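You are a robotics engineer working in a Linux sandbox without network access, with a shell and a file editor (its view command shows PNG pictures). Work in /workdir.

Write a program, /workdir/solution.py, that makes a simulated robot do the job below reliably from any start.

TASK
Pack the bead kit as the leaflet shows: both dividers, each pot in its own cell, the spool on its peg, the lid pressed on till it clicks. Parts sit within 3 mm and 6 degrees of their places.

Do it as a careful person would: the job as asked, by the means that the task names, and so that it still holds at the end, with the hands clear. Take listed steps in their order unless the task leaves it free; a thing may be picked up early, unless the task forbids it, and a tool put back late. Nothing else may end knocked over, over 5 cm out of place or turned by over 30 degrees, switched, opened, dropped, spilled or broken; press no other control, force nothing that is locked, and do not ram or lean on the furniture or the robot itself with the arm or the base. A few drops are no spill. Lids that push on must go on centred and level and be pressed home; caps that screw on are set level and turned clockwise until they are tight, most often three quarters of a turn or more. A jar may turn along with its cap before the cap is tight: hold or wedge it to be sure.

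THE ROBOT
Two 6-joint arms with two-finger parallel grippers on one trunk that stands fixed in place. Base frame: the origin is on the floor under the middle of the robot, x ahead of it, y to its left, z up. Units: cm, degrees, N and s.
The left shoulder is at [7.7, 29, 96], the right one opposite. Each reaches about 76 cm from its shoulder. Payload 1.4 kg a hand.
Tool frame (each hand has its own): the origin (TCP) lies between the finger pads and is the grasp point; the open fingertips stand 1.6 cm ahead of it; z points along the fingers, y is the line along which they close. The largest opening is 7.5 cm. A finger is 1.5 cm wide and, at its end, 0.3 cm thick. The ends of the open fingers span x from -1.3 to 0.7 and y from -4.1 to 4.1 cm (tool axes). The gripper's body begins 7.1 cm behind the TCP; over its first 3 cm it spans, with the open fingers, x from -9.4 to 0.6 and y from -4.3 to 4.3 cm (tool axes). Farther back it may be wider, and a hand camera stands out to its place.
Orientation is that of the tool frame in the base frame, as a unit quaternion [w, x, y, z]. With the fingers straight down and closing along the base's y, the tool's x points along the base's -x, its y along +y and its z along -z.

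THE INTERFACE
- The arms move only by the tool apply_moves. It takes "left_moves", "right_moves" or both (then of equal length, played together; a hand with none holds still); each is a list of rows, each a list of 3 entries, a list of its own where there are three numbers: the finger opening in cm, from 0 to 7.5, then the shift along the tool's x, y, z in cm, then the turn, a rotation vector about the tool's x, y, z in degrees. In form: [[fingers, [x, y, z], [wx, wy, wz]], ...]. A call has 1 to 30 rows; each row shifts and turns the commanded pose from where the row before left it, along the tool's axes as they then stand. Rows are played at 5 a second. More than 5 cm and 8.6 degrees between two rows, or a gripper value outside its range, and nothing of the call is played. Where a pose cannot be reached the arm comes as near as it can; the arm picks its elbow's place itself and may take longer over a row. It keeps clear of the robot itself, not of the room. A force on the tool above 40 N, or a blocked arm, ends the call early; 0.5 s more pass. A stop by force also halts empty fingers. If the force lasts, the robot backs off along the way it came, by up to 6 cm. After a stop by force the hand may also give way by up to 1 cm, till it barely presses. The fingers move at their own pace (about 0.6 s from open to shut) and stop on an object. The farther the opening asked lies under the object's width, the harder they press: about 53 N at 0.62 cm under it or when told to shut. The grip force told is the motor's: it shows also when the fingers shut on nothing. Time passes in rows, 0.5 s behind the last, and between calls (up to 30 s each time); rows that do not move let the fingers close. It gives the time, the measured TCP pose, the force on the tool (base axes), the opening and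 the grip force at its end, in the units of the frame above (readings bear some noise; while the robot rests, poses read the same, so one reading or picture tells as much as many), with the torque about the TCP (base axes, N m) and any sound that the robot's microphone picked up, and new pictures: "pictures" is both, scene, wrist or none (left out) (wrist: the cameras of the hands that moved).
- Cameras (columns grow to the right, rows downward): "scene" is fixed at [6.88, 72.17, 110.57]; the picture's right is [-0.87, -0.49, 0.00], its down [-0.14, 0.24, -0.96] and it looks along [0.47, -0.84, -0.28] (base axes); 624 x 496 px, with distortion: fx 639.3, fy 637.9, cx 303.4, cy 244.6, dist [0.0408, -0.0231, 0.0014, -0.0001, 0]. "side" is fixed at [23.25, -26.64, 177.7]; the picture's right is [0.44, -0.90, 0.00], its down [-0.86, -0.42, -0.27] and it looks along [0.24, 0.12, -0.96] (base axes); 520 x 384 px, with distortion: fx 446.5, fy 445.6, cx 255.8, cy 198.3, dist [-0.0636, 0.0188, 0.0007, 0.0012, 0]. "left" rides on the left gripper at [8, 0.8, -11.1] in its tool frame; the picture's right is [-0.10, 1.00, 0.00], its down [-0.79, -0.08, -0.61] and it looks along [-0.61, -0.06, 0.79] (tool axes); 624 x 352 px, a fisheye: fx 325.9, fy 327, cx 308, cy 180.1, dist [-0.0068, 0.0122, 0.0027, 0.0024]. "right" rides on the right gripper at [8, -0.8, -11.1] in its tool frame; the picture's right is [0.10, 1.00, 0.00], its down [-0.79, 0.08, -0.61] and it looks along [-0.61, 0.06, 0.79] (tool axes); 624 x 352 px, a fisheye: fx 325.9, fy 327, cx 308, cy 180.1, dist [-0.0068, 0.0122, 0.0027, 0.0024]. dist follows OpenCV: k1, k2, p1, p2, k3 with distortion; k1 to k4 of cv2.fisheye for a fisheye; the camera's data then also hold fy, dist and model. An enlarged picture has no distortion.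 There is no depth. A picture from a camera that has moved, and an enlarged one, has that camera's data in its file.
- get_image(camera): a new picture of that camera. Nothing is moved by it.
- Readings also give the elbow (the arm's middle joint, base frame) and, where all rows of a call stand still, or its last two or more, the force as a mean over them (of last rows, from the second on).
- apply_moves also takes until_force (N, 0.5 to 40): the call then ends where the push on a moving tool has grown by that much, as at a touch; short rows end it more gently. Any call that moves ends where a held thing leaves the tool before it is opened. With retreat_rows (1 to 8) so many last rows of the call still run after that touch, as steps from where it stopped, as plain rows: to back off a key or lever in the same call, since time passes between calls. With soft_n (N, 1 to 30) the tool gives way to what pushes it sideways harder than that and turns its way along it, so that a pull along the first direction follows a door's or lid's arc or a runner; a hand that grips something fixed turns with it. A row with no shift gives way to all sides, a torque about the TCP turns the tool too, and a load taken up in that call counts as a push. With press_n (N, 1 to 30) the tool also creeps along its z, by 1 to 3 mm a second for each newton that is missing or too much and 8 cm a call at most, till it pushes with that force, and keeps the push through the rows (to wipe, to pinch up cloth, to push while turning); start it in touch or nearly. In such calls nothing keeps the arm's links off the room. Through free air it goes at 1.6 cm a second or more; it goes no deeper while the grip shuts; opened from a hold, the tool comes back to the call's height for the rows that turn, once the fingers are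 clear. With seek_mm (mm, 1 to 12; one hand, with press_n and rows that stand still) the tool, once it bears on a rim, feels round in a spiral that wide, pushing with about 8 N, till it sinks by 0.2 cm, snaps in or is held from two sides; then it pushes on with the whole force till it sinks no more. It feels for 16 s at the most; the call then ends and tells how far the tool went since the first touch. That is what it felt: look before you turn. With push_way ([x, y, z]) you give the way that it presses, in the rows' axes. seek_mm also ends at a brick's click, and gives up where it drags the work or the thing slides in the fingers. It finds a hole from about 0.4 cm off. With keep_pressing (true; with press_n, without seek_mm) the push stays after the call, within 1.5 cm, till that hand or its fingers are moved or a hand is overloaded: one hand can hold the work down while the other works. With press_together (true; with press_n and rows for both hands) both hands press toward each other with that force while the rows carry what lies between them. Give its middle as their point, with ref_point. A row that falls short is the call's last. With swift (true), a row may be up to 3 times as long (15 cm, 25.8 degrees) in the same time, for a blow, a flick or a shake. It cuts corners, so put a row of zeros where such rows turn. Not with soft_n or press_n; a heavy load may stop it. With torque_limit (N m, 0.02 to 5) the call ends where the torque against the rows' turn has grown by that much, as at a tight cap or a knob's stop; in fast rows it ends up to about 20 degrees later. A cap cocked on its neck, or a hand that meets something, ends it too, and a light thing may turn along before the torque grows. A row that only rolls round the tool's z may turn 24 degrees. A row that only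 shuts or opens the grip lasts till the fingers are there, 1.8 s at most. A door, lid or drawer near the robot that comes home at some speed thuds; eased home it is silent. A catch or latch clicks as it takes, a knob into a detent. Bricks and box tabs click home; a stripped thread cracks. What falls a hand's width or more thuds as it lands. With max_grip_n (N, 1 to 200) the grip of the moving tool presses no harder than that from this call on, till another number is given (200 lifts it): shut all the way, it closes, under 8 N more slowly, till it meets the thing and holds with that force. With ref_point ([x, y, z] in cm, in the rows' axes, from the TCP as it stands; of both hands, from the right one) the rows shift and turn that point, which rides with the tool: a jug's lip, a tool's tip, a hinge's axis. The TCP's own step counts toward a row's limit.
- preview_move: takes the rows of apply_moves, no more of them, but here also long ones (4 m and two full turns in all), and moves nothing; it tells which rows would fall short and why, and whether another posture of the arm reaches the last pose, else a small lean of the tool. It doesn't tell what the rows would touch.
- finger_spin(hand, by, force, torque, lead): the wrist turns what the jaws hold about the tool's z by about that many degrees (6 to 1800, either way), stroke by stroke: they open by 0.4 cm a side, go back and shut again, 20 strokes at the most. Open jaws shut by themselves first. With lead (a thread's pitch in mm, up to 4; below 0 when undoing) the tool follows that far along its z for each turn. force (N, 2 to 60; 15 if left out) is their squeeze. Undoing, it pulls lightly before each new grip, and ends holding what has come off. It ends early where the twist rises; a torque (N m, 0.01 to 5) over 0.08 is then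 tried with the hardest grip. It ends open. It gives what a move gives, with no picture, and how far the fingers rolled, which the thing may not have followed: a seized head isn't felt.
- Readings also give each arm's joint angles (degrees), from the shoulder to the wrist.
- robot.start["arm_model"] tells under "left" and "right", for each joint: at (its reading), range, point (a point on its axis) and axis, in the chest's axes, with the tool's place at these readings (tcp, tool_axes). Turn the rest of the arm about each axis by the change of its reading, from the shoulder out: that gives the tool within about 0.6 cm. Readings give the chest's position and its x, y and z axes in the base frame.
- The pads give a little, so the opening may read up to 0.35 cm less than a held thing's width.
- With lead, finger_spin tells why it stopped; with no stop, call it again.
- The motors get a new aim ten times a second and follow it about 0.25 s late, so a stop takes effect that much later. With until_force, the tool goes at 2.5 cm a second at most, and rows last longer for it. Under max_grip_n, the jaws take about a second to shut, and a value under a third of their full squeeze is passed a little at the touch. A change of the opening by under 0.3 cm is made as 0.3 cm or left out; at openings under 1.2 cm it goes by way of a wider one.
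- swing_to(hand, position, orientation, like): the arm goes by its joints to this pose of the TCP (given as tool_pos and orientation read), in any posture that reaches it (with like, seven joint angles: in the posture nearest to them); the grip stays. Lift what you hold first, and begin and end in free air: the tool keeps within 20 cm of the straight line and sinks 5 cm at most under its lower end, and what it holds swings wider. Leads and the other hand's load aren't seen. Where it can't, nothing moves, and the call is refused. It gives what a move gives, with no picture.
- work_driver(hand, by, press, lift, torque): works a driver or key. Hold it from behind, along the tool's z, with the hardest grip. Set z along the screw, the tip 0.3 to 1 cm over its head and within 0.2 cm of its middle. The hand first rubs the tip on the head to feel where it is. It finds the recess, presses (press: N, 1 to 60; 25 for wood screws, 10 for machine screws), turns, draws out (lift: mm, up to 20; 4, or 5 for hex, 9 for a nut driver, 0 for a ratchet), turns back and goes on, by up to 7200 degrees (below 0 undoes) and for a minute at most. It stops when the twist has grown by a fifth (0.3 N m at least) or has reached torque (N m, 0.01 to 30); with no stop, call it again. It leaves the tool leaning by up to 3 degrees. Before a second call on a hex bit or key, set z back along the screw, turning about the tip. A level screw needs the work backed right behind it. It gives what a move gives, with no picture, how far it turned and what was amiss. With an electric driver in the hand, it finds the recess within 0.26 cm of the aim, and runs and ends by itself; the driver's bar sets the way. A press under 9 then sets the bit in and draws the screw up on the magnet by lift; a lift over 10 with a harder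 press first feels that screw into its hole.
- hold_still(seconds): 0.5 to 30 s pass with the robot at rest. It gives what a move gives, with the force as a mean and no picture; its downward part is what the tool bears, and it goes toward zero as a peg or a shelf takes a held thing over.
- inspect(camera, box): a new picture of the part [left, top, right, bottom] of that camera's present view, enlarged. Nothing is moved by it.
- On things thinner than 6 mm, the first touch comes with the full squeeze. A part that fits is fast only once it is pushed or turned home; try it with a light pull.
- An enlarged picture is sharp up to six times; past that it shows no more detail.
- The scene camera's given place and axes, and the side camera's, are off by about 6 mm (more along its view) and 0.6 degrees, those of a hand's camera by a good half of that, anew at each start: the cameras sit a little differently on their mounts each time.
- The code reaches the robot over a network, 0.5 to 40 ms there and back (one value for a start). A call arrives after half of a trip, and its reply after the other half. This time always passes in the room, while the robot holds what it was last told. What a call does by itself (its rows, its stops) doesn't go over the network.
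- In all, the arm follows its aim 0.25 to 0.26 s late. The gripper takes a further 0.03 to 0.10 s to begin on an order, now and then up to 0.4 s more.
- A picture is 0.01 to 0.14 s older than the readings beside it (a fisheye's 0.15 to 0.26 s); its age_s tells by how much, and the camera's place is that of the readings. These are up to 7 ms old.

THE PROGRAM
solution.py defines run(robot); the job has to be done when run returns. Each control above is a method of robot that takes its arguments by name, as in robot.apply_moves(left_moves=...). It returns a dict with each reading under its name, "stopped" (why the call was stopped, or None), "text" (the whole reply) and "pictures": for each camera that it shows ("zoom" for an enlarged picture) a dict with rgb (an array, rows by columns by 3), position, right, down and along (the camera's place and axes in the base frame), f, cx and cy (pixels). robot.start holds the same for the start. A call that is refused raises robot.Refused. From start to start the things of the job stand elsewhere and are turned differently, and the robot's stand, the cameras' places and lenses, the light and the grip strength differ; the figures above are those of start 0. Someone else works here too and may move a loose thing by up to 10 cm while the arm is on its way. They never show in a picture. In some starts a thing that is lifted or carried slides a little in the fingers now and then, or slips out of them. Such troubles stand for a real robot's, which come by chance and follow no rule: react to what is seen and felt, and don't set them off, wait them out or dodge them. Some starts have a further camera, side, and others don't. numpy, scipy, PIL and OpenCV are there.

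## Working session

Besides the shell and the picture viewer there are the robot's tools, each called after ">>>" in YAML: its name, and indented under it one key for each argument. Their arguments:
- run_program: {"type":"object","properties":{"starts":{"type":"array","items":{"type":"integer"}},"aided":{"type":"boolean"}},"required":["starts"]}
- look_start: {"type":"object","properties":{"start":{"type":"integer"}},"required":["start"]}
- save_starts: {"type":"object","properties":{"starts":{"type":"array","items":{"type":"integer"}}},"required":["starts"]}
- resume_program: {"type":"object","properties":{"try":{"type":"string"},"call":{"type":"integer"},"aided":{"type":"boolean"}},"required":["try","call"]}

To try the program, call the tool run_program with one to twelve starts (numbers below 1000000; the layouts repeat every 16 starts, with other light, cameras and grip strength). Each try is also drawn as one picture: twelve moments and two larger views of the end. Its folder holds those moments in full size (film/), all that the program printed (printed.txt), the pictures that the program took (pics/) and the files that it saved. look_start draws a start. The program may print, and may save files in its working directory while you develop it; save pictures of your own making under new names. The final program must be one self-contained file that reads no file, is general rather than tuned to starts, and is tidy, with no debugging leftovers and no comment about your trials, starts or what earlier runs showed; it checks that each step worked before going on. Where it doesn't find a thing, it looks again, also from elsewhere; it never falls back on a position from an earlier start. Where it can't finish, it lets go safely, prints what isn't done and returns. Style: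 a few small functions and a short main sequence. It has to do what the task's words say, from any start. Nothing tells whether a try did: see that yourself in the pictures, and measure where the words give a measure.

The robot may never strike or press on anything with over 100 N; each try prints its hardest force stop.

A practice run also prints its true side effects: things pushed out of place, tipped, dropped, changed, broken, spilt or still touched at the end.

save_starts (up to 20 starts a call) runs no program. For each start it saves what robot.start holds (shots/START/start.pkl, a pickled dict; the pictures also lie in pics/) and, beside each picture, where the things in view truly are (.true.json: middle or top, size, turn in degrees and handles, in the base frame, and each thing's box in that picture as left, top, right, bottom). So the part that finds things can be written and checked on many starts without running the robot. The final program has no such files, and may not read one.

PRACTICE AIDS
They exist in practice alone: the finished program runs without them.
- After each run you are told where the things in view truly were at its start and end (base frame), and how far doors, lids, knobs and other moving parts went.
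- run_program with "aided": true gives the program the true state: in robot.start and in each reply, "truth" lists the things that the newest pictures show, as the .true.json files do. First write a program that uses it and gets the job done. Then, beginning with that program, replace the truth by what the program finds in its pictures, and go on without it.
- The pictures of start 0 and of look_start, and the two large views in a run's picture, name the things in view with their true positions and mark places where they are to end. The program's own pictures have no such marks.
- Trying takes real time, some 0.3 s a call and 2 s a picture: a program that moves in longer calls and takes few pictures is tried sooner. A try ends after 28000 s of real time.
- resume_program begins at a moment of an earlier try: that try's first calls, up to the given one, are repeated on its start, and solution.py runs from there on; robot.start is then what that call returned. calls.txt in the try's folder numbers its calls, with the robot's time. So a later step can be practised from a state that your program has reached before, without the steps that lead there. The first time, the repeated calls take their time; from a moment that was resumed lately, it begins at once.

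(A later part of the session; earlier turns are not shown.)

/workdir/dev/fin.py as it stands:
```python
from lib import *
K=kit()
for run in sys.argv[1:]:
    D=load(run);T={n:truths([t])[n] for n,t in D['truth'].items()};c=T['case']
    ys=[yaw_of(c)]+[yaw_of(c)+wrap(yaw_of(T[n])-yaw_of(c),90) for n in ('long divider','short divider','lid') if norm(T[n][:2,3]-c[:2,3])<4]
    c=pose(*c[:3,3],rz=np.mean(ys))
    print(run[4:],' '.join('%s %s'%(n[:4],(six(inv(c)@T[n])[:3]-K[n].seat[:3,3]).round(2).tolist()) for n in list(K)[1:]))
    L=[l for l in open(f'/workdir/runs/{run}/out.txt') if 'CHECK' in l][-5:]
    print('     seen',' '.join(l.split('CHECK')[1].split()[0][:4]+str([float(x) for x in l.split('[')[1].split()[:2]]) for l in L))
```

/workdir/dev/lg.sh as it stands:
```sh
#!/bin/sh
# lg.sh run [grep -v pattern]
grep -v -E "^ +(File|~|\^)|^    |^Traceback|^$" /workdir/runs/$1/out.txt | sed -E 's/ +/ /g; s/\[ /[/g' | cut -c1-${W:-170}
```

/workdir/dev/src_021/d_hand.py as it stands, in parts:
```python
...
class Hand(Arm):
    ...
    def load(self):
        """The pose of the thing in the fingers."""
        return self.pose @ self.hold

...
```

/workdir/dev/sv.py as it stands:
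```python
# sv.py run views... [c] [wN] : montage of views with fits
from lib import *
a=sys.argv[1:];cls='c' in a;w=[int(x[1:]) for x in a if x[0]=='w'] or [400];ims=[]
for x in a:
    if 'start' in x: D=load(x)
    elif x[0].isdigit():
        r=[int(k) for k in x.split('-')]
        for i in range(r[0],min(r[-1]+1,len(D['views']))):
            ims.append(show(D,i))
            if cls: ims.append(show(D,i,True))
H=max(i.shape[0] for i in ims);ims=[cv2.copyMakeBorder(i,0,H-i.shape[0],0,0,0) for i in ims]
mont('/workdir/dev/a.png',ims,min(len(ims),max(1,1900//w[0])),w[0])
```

View /workdir/dev/a.png

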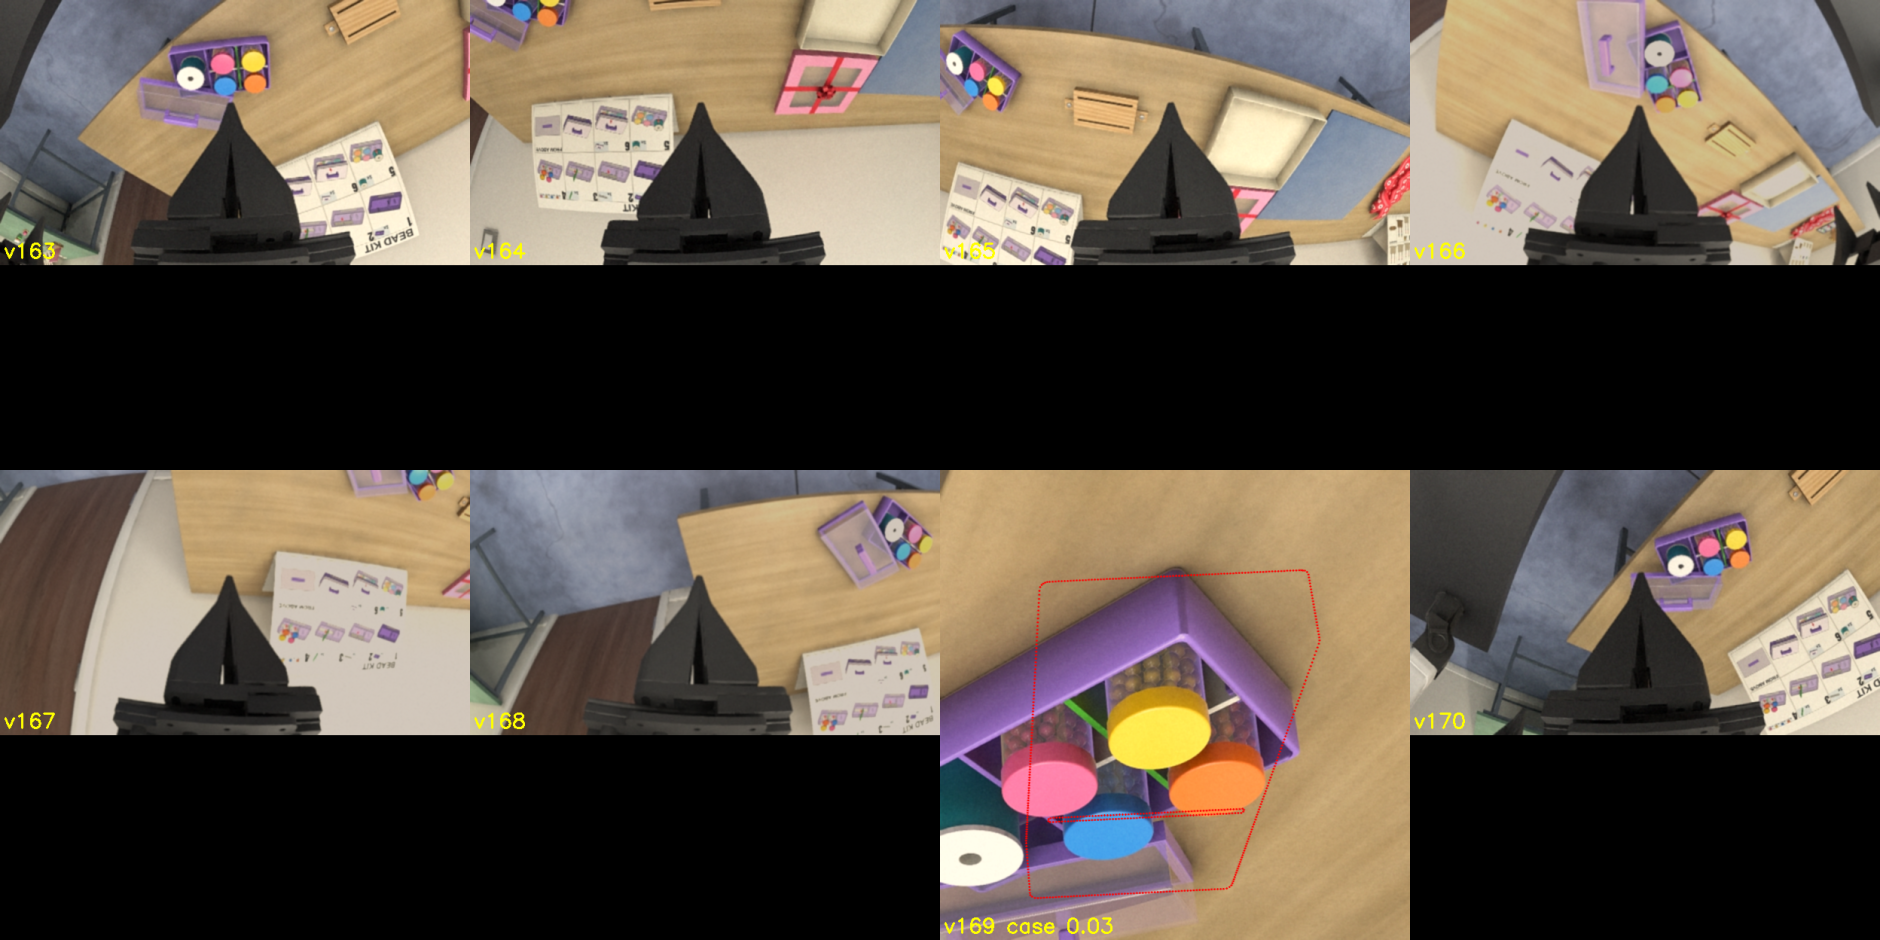

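```bash
cd /workdir; echo == 54; W=200 dev/lg.sh 022_start54 | grep -v ' find ' | grep -B14 -A2 -m2 'TROUBLE' | cut -c1-170; echo == 45; W=260 dev/lg.sh 022_start45 | grep -B3 -m2 'TROUBLE' | cut -c1-240; echo == 36; W=200 dev/lg.sh 022_start36 | grep -E 'SNAP|case to|moved .*[2-9]\.' | cut -c1-150
```

```text
== 54
 714 c416 v129 case left [-0.37 0.23 -0.97 0.27 0.41 0.26] support 0.88
 714 c416 v129 SEEN blue pot [0.50 -0.14 3.34 -0.14 -0.76 -44.79] change [0.04 -0.09 -0.05 -0.18 -0.06 -0.00] support 0.39
 714 c416 v129 AIM [0.38 0.16 0.17] away [-0.39 -0.35 -0.84 -0.32 0.68 -0.21] q [38.83 53.39 62.66 46.44 98.31 24.99]
 716 c419 v130 case right [-0.08 -0.01 -0.04 -0.02 0.07 -0.00] support 0.94
 716 c420 v131 case left [-0.29 0.24 -0.93 0.25 0.32 0.28] support 0.87
 716 c420 v131 SEEN blue pot [0.39 -0.08 3.45 -0.29 -0.46 -44.79] change [-0.01 0.04 0.03 -0.07 -0.11 0.00] support 0.43
 716 c420 v131 AIM [0.02 0.19 0.17] away [-0.28 -0.29 -0.94 -0.03 0.53 -0.21] q [38.84 53.40 62.51 47.00 98.32 25.01]
 719 c422 v132 case right [-0.04 0.04 0.07 0.03 0.02 0.05] support 0.94
 719 c423 v133 case left [-0.26 0.21 -0.99 0.20 0.29 0.23] support 0.87
 719 c423 v133 SEEN blue pot [-0.23 0.16 1.67 -0.45 1.45 -44.82] change [-0.01 0.07 0.01 -0.00 -0.07 -0.00] support 0.40
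 719 c423 v133 AIM [-2.17 0.21 0.13] away [0.25 0.11 -1.67 1.18 -0.89 -0.18] q [38.86 55.39 62.52 46.93 98.36 25.00]
 723 c427 v134 case right [0.13 -0.07 0.02 -0.01 -0.05 -0.09] support 0.95
 723 c428 v135 case left [-0.40 0.28 -1.04 0.14 0.24 0.49] support 0.88
 723 c428 v135 SEEN blue pot [0.95 0.42 1.43 0.11 -1.14 -44.82] change [-0.09 0.58 0.36 0.14 -0.09 -0.00] support 0.21
 723 c428 v135 TROUBLE the blue pot is not where it was held
 739 c436 v135 set down [-0.44 -0.03 -0.52 -0.05 1.06 -0.16]
 786 c457 v142 case left [0.52 -0.25 -0.36 0.03 -0.54 0.41] support 0.89
--
 828 c489 v156 case left [0.47 0.22 -0.44 0.15 -0.34 -0.03] support 0.86
 828 c489 v156 SEEN blue pot [0.31 -0.05 0.74 0.20 -0.61 -59.96] change [0.00 0.01 0.03 -0.03 -0.04 0.00] support 0.51
 828 c489 v156 AIM [-0.07 0.16 -0.01] away [-0.21 -0.24 -0.74 -0.45 0.43 -0.03] q [39.19 56.30 62.47 46.36 101.92 40.11]
 830 c491 v157 case right [-0.05 -0.02 -0.07 0.03 0.02 0.01] support 0.94
 830 c492 v158 case left [0.53 0.24 -0.36 0.06 -0.37 -0.06] support 0.87
 830 c492 v158 SEEN blue pot [0.16 -0.02 0.38 -0.12 0.01 -59.98] change [0.01 0.01 0.04 -0.16 -0.02 0.00] support 0.54
 830 c492 v158 AIM [-0.05 0.10 -0.01] away [-0.10 -0.12 -0.38 0.10 0.05 -0.02] q [39.20 56.81 62.52 46.34 101.95 40.11]
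 830 c493 v159 case right [0.00 0.00 0.01 0.00 -0.04 0.00] support 0.94
 830 c494 v160 case left [0.51 0.25 -0.36 0.03 -0.37 0.08] support 0.87
 830 c494 v160 SEEN blue pot [0.13 -0.05 0.36 -0.14 0.06 -59.99] change [0.01 -0.03 -0.01 -0.04 -0.01 -0.00] support 0.38
 830 c494 v160 AIM [-0.06 0.01 0.01] away [-0.11 -0.09 -0.36 0.15 0.01 -0.01] q [39.20 56.81 62.52 46.34 101.95 40.11]
 832 c496 v161 case right [-0.03 -0.06 -0.04 -0.05 0.03 -0.04] support 0.92
 832 c497 v162 case left [0.55 0.31 -0.32 0.19 -0.33 -0.09] support 0.86
 832 c497 v162 SEEN blue pot [0.17 0.40 0.60 -0.21 0.46 -59.99] change [-0.19 0.41 0.56 -0.06 0.06 -0.00] support 0.22
 832 c497 v162 TROUBLE the blue pot is not where it was held
 849 c505 v162 set down [-0.28 0.00 -0.51 -0.08 1.07 -0.10]
 897 c526 v169 case left [0.68 -0.43 -0.32 -0.06 -0.51 1.40] support 0.89
== 45
 732 c444 v146 sight lid [53.24 30.49 73.66 0.21 0.34 -61.73] moved [-1.36 1.09 -0.29] score 0.61 support 0.44
 742 c448 v146 gripped 1.32 [0.11 -0.00 0.03 0.11 -0.06 0.32] q [-13.70 43.63 95.04 20.87 41.87 -65.51]
 755 c453 v146 !! None ['left hand out of reach, approached as far as the arm can: row 10 (row 10: the arm would meet the other arm; short by 1.3 cm and 3.0 degrees)']
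 755 c453 v146 TROUBLE the left arm fell short
--
 909 c558 v178 sight lid [56.31 28.67 73.62 0.41 0.44 -59.50] moved [-1.29 1.07 -0.28] score 0.55 support 0.54
 918 c561 v178 gripped 1.32 [0.29 -0.15 -0.06 0.41 0.66 -0.17] q [-10.17 46.40 90.53 15.92 43.40 -57.49]
 931 c566 v178 !! None ['left hand out of reach, approached as far as the arm can: row 8 (row 8: the arm would meet the other arm; short by 0.6 cm and 1.0 degrees)']
 931 c566 v178 TROUBLE the left arm fell short
== 36
 162 c76 v31 SNAP pack long divider
 249 c117 v48 SNAP slot_in 
 291 c152 v62 SNAP pack short divider
 291 c152 v62 case to [37.15 1.09 73.90 0.00 0.00 -135.73] cost 0.00 []
 344 c180 v64 SNAP slot_in 
 385 c213 v78 SNAP pack pink pot
 403 c221 v79 SNAP set_in 
 443 c256 v95 SNAP pack yellow pot
 462 c265 v96 SNAP set_in 
 510 c316 v122 SNAP pack blue pot
 529 c325 v123 SNAP set_in 
 672 c495 v189 SNAP set_in 
 740 c570 v221 SNAP pack orange pot
 759 c579 v222 SNAP set_in 
 801 c615 v238 SNAP pack spool
 822 c624 v239 SNAP set_in 
 859 c655 v251 SNAP pack blue pot
 876 c663 v252 SNAP set_in 
 909 c694 v266 SNAP pack lid
 974 c725 v268 SNAP put_on 
```

```bash
cd /workdir/dev; python3 fin.py 022_start54 022_start46 022_start47 022_start49 022_start42 022_start34 022_start36 022_start43 022_start45 | cut -c1-220; python3 - <<'E'
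import json,glob
seen=set()
for f in glob.glob('/workdir/shots/14/pics/*.true.json'):
    for t in json.load(open(f))['things']:
        if t['name'] not in seen and 'pot' not in t['name']: seen.add(t['name']);print({k:v for k,v in t.items() if k not in('box',)})
E
```

```text
start54 long [0.05, -0.05, 0.0] shor [0.05, -0.05, 0.0] pink [-0.12, 0.06, 0.0] yell [0.06, -0.15, 0.0] blue [0.05, -0.09, 0.0] oran [0.01, -0.25, 0.0] spoo [-0.02, -0.06, 0.0] lid [-0.0, -0.0, -0.0]
     seen pink[-0.07, 0.06] yell[0.1, -0.13] blue[0.11, -0.06] oran[0.07, -0.16] spoo[0.01, -0.04]
start46 long [0.05, 0.02, 0.0] shor [0.05, 0.02, 0.0] pink [-0.09, -0.12, 0.0] yell [0.02, -0.03, 0.0] blue [-0.24, 0.22, 0.0] oran [-0.06, 0.0, 0.0] spoo [-0.01, -0.04, 0.0] lid [0.0, -0.0, -0.0]
     seen pink[0.06, -0.15] yell[0.16, -0.11] blue[-0.12, 0.14] oran[-0.0, -0.08] spoo[-0.01, -0.07]
start47 long [0.0, 0.05, 0.0] shor [0.0, 0.05, 0.0] pink [0.2, 0.03, 0.0] yell [-0.03, -0.18, 0.0] blue [0.05, 0.06, 0.0] oran [-0.01, -0.04, 0.0] spoo [0.02, 0.19, 0.0] lid [-8.38, -7.02, -2.3]
     seen pink[0.2, 0.01] yell[-0.02, -0.08] blue[0.06, 0.03] oran[0.01, -0.03] spoo[-0.02, 0.02]
start49 long [-0.03, -0.05, 0.0] shor [-0.03, -0.05, 0.0] pink [0.03, 0.03, 0.0] yell [0.2, 0.01, 0.0] blue [-0.11, 0.02, 0.0] oran [-0.03, -0.21, 0.0] spoo [-0.01, 0.02, 0.0] lid [-0.0, 0.0, -0.0]
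     seen pink[0.05, 0.05] yell[0.21, 0.08] blue[0.05, 0.03] oran[0.07, -0.13] spoo[0.07, 0.02]
start42 long [0.08, -0.03, 0.0] shor [-0.0, -0.08, 0.0] pink [0.09, -0.01, 0.0] yell [0.09, -0.18, 0.0] blue [-0.17, -0.05, 0.0] oran [0.01, 0.04, 0.0] spoo [-0.01, 0.03, 0.0] lid [-0.0, -0.0, -0.0]
     seen pink[0.12, 0.04] yell[0.18, -0.09] blue[-0.07, -0.01] oran[0.17, 0.07] spoo[0.03, -0.01]
start34 long [0.08, -0.04, 0.0] shor [0.08, -0.04, 0.0] pink [-0.04, 0.01, 0.0] yell [-0.1, -0.1, 0.0] blue [-0.04, -0.07, 0.0] oran [0.0, 0.02, 0.0] spoo [-0.01, 0.05, 0.0] lid [0.0, 0.0, -0.0]
     seen pink[0.05, 0.05] yell[-0.08, -0.06] blue[0.08, 0.02] oran[0.07, 0.07] spoo[0.03, 0.03]
start36 long [-0.02, -0.07, 0.0] shor [-0.09, -0.01, 0.0] pink [0.06, -0.13, 0.0] yell [0.03, -0.2, 0.0] blue [-0.13, -0.03, 0.0] oran [-0.02, -0.09, 0.0] spoo [0.05, -0.07, 0.0] lid [0.0, 0.0, -0.0]
     seen pink[0.08, -0.14] yell[0.02, -0.16] oran[0.04, 0.05] spoo[-0.01, -0.01] blue[-0.06, 0.12]
start43 long [-0.03, 0.12, 0.0] shor [-0.09, 0.04, 0.0] pink [-0.06, 0.08, 0.0] yell [0.05, 0.12, 0.0] blue [0.05, -0.01, 0.0] oran [-0.06, 0.08, 0.0] spoo [-0.04, 0.04, 0.0] lid [0.0, -0.0, -0.0]
     seen pink[-0.04, 0.04] yell[0.05, 0.08] blue[0.05, -0.04] oran[-0.04, 0.02] spoo[-0.1, 0.0]
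start45 long [-0.03, 0.06, 0.0] shor [-0.03, 0.06, 0.0] pink [-0.12, -0.02, 0.0] yell [-0.04, 0.23, 0.0] blue [-0.03, -0.11, 0.0] oran [-0.15, 0.08, 0.0] spoo [-0.01, -0.04, 0.0] lid [-0.0, 0.0, -0.0]
     seen pink[-0.18, -0.05] blue[-0.03, -0.14] oran[-0.14, 0.01] spoo[-0.07, -0.05] yell[0.0, 0.21]
{'name': 'purple bead case', 'centre': [48.6, 4.4, 75.5], 'size': [16.6, 9.4, 3.0], 'yaw': -90.0, 'tilt': 0, 'foot_top_z': [74.0, 77.0]}
{'name': 'long divider', 'centre': [46.7, 23.5, 75.8], 'size': [9.9, 0.3, 2.4], 'yaw': -90.0, 'tilt': 0, 'foot_top_z': [74.6, 77.0]}
{'name': 'short divider', 'centre': [51.7, 23.5, 75.8], 'size': [8.7, 0.3, 2.4], 'yaw': -90.0, 'tilt': 0, 'foot_top_z': [74.6, 77.0]}
{'name': 'elastic cord spool', 'centre': [67.4, 1.4, 76.0], 'size': [4.6, 4.6, 4.0], 'yaw': 95.0, 'tilt': 0, 'foot_top_z': [74.0, 78.0]}
{'name': 'clear case lid', 'centre': [65.6, 29.4, 76.7], 'size': [17.2, 10.0, 5.4], 'yaw': -58.0, 'tilt': 0, 'foot_top_z': [74.0, 79.4]}
```

```bash
cd /workdir/dev; cat rel.py; python3 sv.py 022_start54 132-135 c w470
```

```text
import sys,re
for run in sys.argv[1:]:
    last=None;o=[];L=open(f'/workdir/runs/{run}/out.txt').read().split('\n');n=0
    for l in L:
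        m=re.search(r'(SEEN|CHECK) (\w+)(?: pot)? \[([^]]*)\]',l)
        if m and m[2] not in('long','short','lid'):
            v=[float(x) for x in m[3].split()]
            if m[1]=='SEEN': last=(m[2],v);n+=1
            elif last and last[0]==m[2]: o.append('%s n%d (%.2f %.2f %.2f|%.1f %.1f)->(%.2f %.2f)'%(m[2][:3],n,*last[1][:5],*v[:2]));last=None;n=0
    print(run[4:],' '.join(o))
```

View /workdir/dev/a.png

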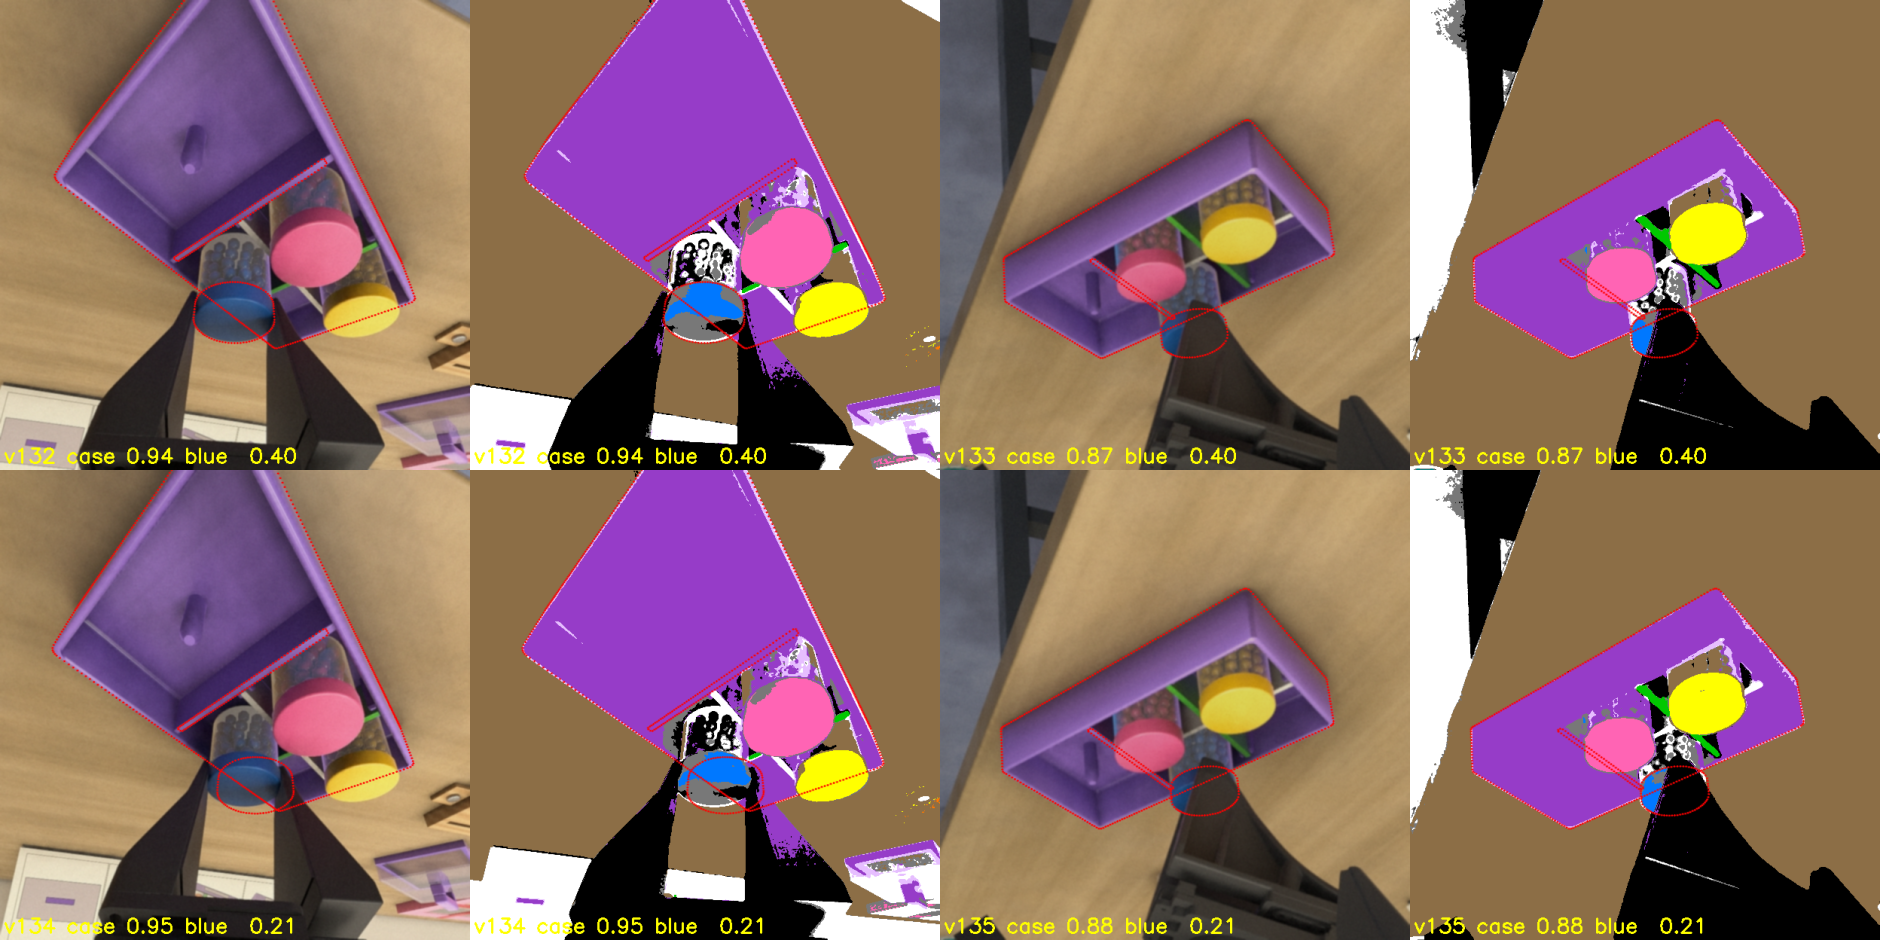

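```bash
cd /workdir; wc -l src/*.py; cat src/a_geom.py src/b_vision.py
```

```text
   61 src/a_geom.py
  211 src/b_vision.py
  200 src/c_arm.py
  151 src/d_hand.py
  187 src/e_bench.py
  169 src/f_move.py
  184 src/g_job.py
 1163 total
"""Packs the bead kit: long divider, short divider, four pots, spool, lid.

Lengths are in cm and angles in degrees. A pose is a 4 x 4 matrix. A thing's own frame lies in the
middle of its underside; the case's x runs from the peg to the pots.
"""
from dataclasses import dataclass
from itertools import product

import cv2
import numpy as np
from numpy.linalg import inv, norm
from scipy.optimize import least_squares


class Trouble(Exception):
    """A step did not work."""


# ---------------------------------------------------------------- geometry

def pose(x=0.0, y=0.0, z=0.0, rx=0.0, ry=0.0, rz=0.0):
    """The pose with this shift and rotation vector."""
    T = np.eye(4)
    T[:3, :3] = cv2.Rodrigues(np.radians([rx, ry, rz], dtype=float))[0]
    T[:3, 3] = x, y, z
    return T


def six(T):
    """Shift and rotation vector of a pose."""
    R = T[:3, :3]
    sine = np.array([R[2, 1] - R[1, 2], R[0, 2] - R[2, 0], R[1, 0] - R[0, 1]]) / 2
    angle = np.arctan2(norm(sine), (np.trace(R) - 1) / 2)
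    turn = sine * angle / max(norm(sine), 1e-12) if angle < 3 else cv2.Rodrigues(R.copy())[0].ravel()
    return np.r_[T[:3, 3], np.degrees(turn)]


def place(T, points):
    return np.asarray(points) @ T[:3, :3].T + T[:3, 3]


def yaw_of(T):
    return np.degrees(np.arctan2(T[1, 0], T[0, 0]))


def wrap(angle, period=360):
    return (angle + period / 2) % period - period / 2


def tool(x, y, z, yaw, pitch=0.0):
    """A tool pose with level jaws: the fingers point down, and by pitch toward the heading yaw."""
    return pose(x, y, z, rz=yaw) @ pose(ry=180 - pitch)


def prism(length, width, bottom, top, radius=0.01, x=0.0):
    """Corner points of an upright box with rounded sides; a cylinder if the radius is half the width."""
    count = 3 + int(4 * radius)
    angle = np.radians(np.concatenate([np.linspace(a, a + 90, count) for a in (0, 90, 180, 270)]))
    corner = np.repeat([[1, 1], [-1, 1], [-1, -1], [1, -1]], count, axis=0)
    xy = corner * [length / 2 - radius, width / 2 - radius] + radius * np.c_[np.cos(angle), np.sin(angle)]
    return np.vstack([np.c_[xy + [x, 0], np.full(len(xy), z)] for z in (bottom, top)])


# ---------------------------------------------------------------- the kit

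TABLE, FLOOR, RIM = 74.0, 0.4, 3.0  # the heights of the table, and of the case's floor and rim above it
WOOD_RGB = (180, 150, 105)
SEEN, WOOD, PURPLE, PALE, GREEN, TEAL, PINK, YELLOW, BLUE, ORANGE = (1 << bit for bit in range(10))
CONTENTS = GREEN | TEAL | PINK | YELLOW | BLUE | ORANGE
COLOURS = [  # the ranges of hue, saturation and brightness
    (WOOD, 20, 48, 0.27, 0.66, 55, 999), (PALE, 0, 360, 0, 0.26, 90, 999),
    (PURPLE, 254, 300, 0.14, 1, 55, 999), (PURPLE, -60, 16, 0.14, 0.36, 70, 160), (PURPLE, -106, 12, 0.26, 0.45, 40, 80),
    (GREEN, 70, 142, 0.25, 1, 55, 999), (TEAL, 150, 188, 0.4, 1, 45, 999),
    (PINK, -26, -2, 0.47, 1, 60, 999), (PINK, -32, 2, 0.3, 1, 180, 999),
    (YELLOW, 31, 66, 0.63, 1, 60, 999), (YELLOW, 42, 66, 0.52, 1, 180, 999),
    (BLUE, 194, 222, 0.48, 1, 55, 999), (BLUE, 194, 222, 0.36, 1, 170, 999),
    (ORANGE, 5, 29, 0.62, 1, 60, 999), (ORANGE, 14, 29, 0.5, 1, 190, 999)]


@dataclass(eq=False)
class Thing:
    name: str
    size: tuple  # length, width, height
    faces: list  # for the search: (colours, length, width, height) of level faces; round if as long as wide
    shapes: list  # for the fit: (own colours, background colours, corner points) of convex parts
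    grips: list  # where the finger pads may take it: (x, y, z, yaw, width)
    seat: np.ndarray = None  # its pose in the case
    pose: np.ndarray = None  # where it was last seen
    foot: float = 0.0  # how high above the table it stands

    @property
    def round(self):
        return self.size[0] == self.size[1]

    def turned(self, T):
        """The poses in which it looks the same as at T."""
        return [T @ pose(rz=turn) for turn in range(0, 360, 15 if self.round else 360 if self.name == 'case' else 180)]


def divider(name, length, colour, yaw, off_centre):
    body = np.vstack([prism(length, 0.3, 0.23, 2.4), prism(length - 0.4, 0.12, 0, 0)])
    return Thing(name, (length, 0.3, 2.4), [(colour, length, 0.3, 2.3)],
                 [(colour, SEEN, body), (colour, SEEN, prism(length, 0.3, 2.4, 2.4))], [(off_centre, 0, 1.85, 0, 0.3)], pose(3, 0, FLOOR, rz=yaw), foot=0.6)


def pot(name, colour, x, y):
    cap = np.vstack([prism(3.78, 3.78, 3.28, 4.1, 1.89), prism(3.58, 3.58, 4.2, 4.2, 1.79)])
    return Thing(name, (3.8, 3.8, 4.2), [(colour, 3.8, 3.8, 4.2), (colour, 3.8, 3.8, 3.4)], [(colour, SEEN, cap)],
                 [(0, 0, 3.85, 0, 3.8)], pose(3 + 2.57 * x, 2.22 * y, FLOOR))


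def make_kit():
    case = Thing('case', (16.6, 9.4, RIM), [(PURPLE | CONTENTS, 16.6, 9.4, z) for z in (0.1, RIM)],
                 [(PURPLE, WOOD, np.vstack([prism(16.6, 9.4, 0.1, 2.9, 0.3), prism(16.4, 9.2, 0, RIM, 0.2)])),
                  (PURPLE, PURPLE, prism(0.3, 8.2, 2.8, 2.8, x=-2.15))],
                 [(0, y, 2.2, yaw, 0.3) for y in (-4.55, 4.55) for yaw in (0, 180)]
                 + [(-2.15, y, 2, yaw, 0.3) for y in (-2.2, 2.2) for yaw in (90, 270)])
    dividers = [divider('long divider', 9.9, PALE, 0, 0), divider('short divider', 8.7, GREEN, 90, 1.9)]
    pots = [pot('pink pot', PINK, -1, 1), pot('yellow pot', YELLOW, 1, 1),
            pot('blue pot', BLUE, -1, -1), pot('orange pot', ORANGE, 1, -1)]
    spool = Thing('spool', (4.6, 4.6, 4), [(PALE, 4.6, 4.6, 4), (TEAL | PALE, 4.4, 4.4, 2), (TEAL, 4.4, 4.4, 0.4)],
                  [(PALE, SEEN, prism(4.6, 4.6, 3.78, 4, 2.3)), (PALE | TEAL, SEEN, prism(4.6, 4.6, 0, 4, 2.3))],
                  [(0, 0, 3.7, 0, 4.6)], pose(-5.15, 0, FLOOR))
    lid = Thing('lid', (17.2, 10, 5.4), [(PURPLE | PALE, 17.2, 10, 0.4), (PURPLE | PALE, 17.2, 10, 3), (PURPLE, 6.2, 1.25, 5.1)],
                [(PURPLE | PALE, WOOD, np.vstack([prism(17.2, 10, 0, 0.85), prism(17, 9.8, 3, 3)])),
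                 (PURPLE, SEEN, prism(6.2, 1.25, 4.55, 5.35, 0.15)), *[(SEEN, SEEN, prism(17.2, 10, z, z)) for z in (0, 0.85)]],
                [(0, 0, 4.7, 0, 1.25), (0, 0, 4.7, 90, 6.2)], pose(z=2.3))
    return case, dividers, pots, spool, lid


# ---------------------------------------------------------------- pictures

def white_balance(rgb):
    """The gains that give the table top its standard colour."""
    hue, saturation, value = cv2.split(cv2.cvtColor(np.float32(rgb), cv2.COLOR_RGB2HSV))
    wood = (abs(hue - 36) < 19) & (abs(saturation - 0.45) < 0.22) & (value > 70)
    return np.float32(WOOD_RGB / np.median(rgb[wood], axis=0))


def project(lens, points):
    """Pixels of points that are given in the camera's frame."""
    off_axis = norm(points[..., :2], axis=-1, keepdims=True) + 1e-9
    angle = np.arctan2(off_axis, points[..., 2:])
    if lens.get('model') == 'fisheye':
        radius = angle * np.polyval([*lens['dist'][::-1], 1], angle ** 2)
    else:
        radius = np.tan(np.minimum(angle, 1.55))
    return points[..., :2] / off_axis * radius * [lens['f'], lens.get('fy', lens['f'])] + [lens['cx'], lens['cy']]


class View:
    """A picture, the colours that each pixel may show (none on the dark hands), and the pose of its camera."""

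    def __init__(self, picture, camera, gains):
        self.lens, self.camera = picture, camera
        self.rgb = cv2.GaussianBlur(np.float32(picture['rgb']) * gains, (0, 0), 0.7)
        hue, saturation, value = cv2.split(cv2.cvtColor(self.rgb, cv2.COLOR_RGB2HSV))
        self.colours = np.full(hue.shape, SEEN, np.uint16)
        for colour, first, last, pale, deep, dim, bright in COLOURS:
            self.colours[((hue - first) % 360 < last - first) & (saturation >= pale) & (saturation <= deep)
                         & (value > dim) & (value < bright)] |= colour
        self.colours[(value < 85) & (saturation < np.maximum(0.35, 20 / (value + 1))) & (self.colours & PURPLE == 0)] = 0

    def pixels(self, points):
        return project(self.lens, place(inv(self.camera), points))

    def scale(self, T):
        """Pixels to a centimetre at a pose."""
        return self.lens['f'] / norm(T[:3, 3] - self.camera[:3, 3])

    def shows(self, pixels, colours):
        return cv2.remap(self.colours, np.float32(pixels), None, cv2.INTER_NEAREST) & colours > 0


def evidence(views, colours, xs, ys, z):
    """A map of a level plane: 1 where it shows these colours, -1 where it doesn't, -0.5 where it is hidden."""
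    points = np.stack(np.broadcast_arrays(xs, ys[:, None], z), axis=-1)
    hits, seen = np.sum([[view.shows(view.pixels(points), bits) for bits in (colours, SEEN)] for view in views], axis=0)
    return np.float32(np.where(seen, 2 * hits / np.maximum(seen, 1) - 1, -0.5))


def template(length, width, yaw, cell):
    """Weights that favour a face and count against what lies around it."""
    steps = cell * np.arange(-int((np.hypot(length, width) / 2 + 1.5) / cell), 0.5)
    steps = np.r_[steps, -steps[-2::-1]]
    x, y, _ = np.moveaxis(place(pose(rz=-yaw), np.stack(np.broadcast_arrays(steps, steps[:, None], 0), axis=-1)), -1, 0)
    beyond = np.hypot(x, y) - length / 2 if length == width else np.maximum(abs(x) - length / 2, abs(y) - width / 2)
    inside, border = beyond < 0.05, (beyond > 0.2) & (beyond < 1.2)
    return np.float32(inside / inside.sum() - border / border.sum()) / 2


def search(views, thing, centre, span, yaws=range(0, 180, 3), taken=None):
    """The likeliest upright pose of a thing within span of a point and off a taken one, and its score from 0 to 1."""
    cell, border = 0.2, thing.size[0] / 2 + 2
    xs, ys = (c + np.arange(-s - border, s + border, cell) for c, s in zip(centre, np.broadcast_to(span, 2)))
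    maps = [(evidence(views, colours, xs, ys, centre[2] + height), size) for colours, *size, height in thing.faces]
    best, cut = (None, -1.0), int(border / cell)
    free = 1 if taken is None else norm(np.broadcast_arrays(xs - taken[0, 3], ys[:, None] - taken[1, 3]), axis=0) > 8
    for yaw in [0] if thing.round else yaws:
        scores = np.mean([cv2.filter2D(picture, -1, template(*size, yaw, cell)) for picture, size in maps], axis=0)
        _, score, _, (column, row) = cv2.minMaxLoc((scores * free)[cut:-cut, cut:-cut])
        if score > best[1]:
            best = pose(xs[column + cut], ys[row + cut], centre[2], rz=yaw), score
    return best


def outline(view, T, corners):
    """Points along the outline of a convex part, with their outward directions in the picture."""
    pixels = view.pixels(place(T, corners))
    hull = cv2.convexHull(np.float32(pixels), returnPoints=False).ravel()
    points, normals = [], []
    for a, b in zip(hull, np.roll(hull, -1)):
        dx, dy = pixels[b] - pixels[a]
        count = int(min(150, np.hypot(dx, dy) / 4 + 0.8))
        points += [corners[a] + (k + 0.5) / count * (corners[b] - corners[a]) for k in range(count)]
        normals += [np.array([dy, -dx]) / (np.hypot(dx, dy) + 1e-9)] * count
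    return np.array(points), np.array(normals)


def find_edges(view, pixels, normals, reach, own, background):
    """How far out along each normal the own colours end (nan: nowhere); before the same colour, a lit face."""
    steps = np.arange(-reach - 4, reach + 4.1, 0.5)
    lines = np.float32(pixels[:, None] + normals[:, None] * steps[:, None])
    rgb = cv2.remap(view.rgb, lines, None, cv2.INTER_LINEAR)
    change, inside, outside = rgb[:, 7:-9] - rgb[:, 9:-7], view.shows(lines, own), view.shows(lines, background)
    contrast, outside = (change.mean(axis=-1), outside) if own == background else (norm(change, axis=-1), outside & ~inside)
    score = contrast * (inside[:, 3:-13] & inside[:, 5:-11] & outside[:, 12:-4] & outside[:, 16:])
    rows, best = np.arange(len(pixels))[:, None], score.argmax(axis=1)[:, None]
    near = np.clip(best + np.arange(-2, 3), 0, score.shape[1] - 1)
    weight = contrast[rows, near] - contrast[rows, near].min(axis=1, keepdims=True) + 1e-6
    return np.where(score.max(axis=1) > 6, (weight * steps[8:-8][near]).sum(axis=1) / weight.sum(axis=1), np.nan)


def edges_near(view, thing, T, reach, heights):
    """Points of the thing's outline, their outward directions, the edges that the picture has near them,
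    and how many points are in plain view."""
    found = []
    for own, background, corners in thing.shapes:
        if own != background or reach < 0.3:
            points, normals = outline(view, T, corners)
            pixels = view.pixels(place(T, points))
            out = find_edges(view, pixels, normals, reach * view.scale(T), own, background)
            plain = view.shows(pixels[:, None] + normals[:, None] * [[-2], [4]], own | background).all(axis=1)
            found.append((points, normals, pixels + normals * out[:, None], plain))
    points, normals, edges, plain = map(np.concatenate, zip(*found))
    useful = np.digitize(place(T, points)[:, 2], heights) == 1
    good = useful & np.isfinite(edges[:, 0])
    return points[good], normals[good], edges[good], np.sum(useful & plain | good)


def refine(views, thing, guess, slack, reach=0.8, heights=(0, np.inf)):
    """Fits the thing's outlines between two heights to the pictures, within slack (six numbers, own axes) of a guess.

    Returns the pose and the share of the visible outline that the pictures bear out.
    """
    def misses(shift):
        T = guess @ pose(*shift)
        return np.concatenate([((view.pixels(place(T, points)) - edges) * normals).sum(axis=1) / view.scale(guess)
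                               for view, (points, normals, edges, _) in zip(views, found)]) / (reach / 3)

    shift = np.zeros(6)
    for reach in np.geomspace(reach, max(0.06, 2 / views[0].scale(guess)), 9):
        found = [edges_near(view, thing, guess @ pose(*shift), reach, heights) for view in views]
        if len(misses(shift)) < 12:
            return guess, 0.0
        for _ in range(3):
            miss = misses(shift)
            slope = np.transpose([(misses(shift + step) - miss) / 0.01 for step in 0.01 * np.eye(6)])
            weighted = slope.T * 30 * len(views) / len(miss) / (1 + miss ** 2)
            shift = shift - np.linalg.solve(weighted @ slope + np.diag(1 / np.square(slack)),
                                            weighted @ miss + shift / np.square(slack))
    return guess @ pose(*shift), np.sum(abs(misses(shift)) < 2) / max(40, sum(count for *_, count in found))
```

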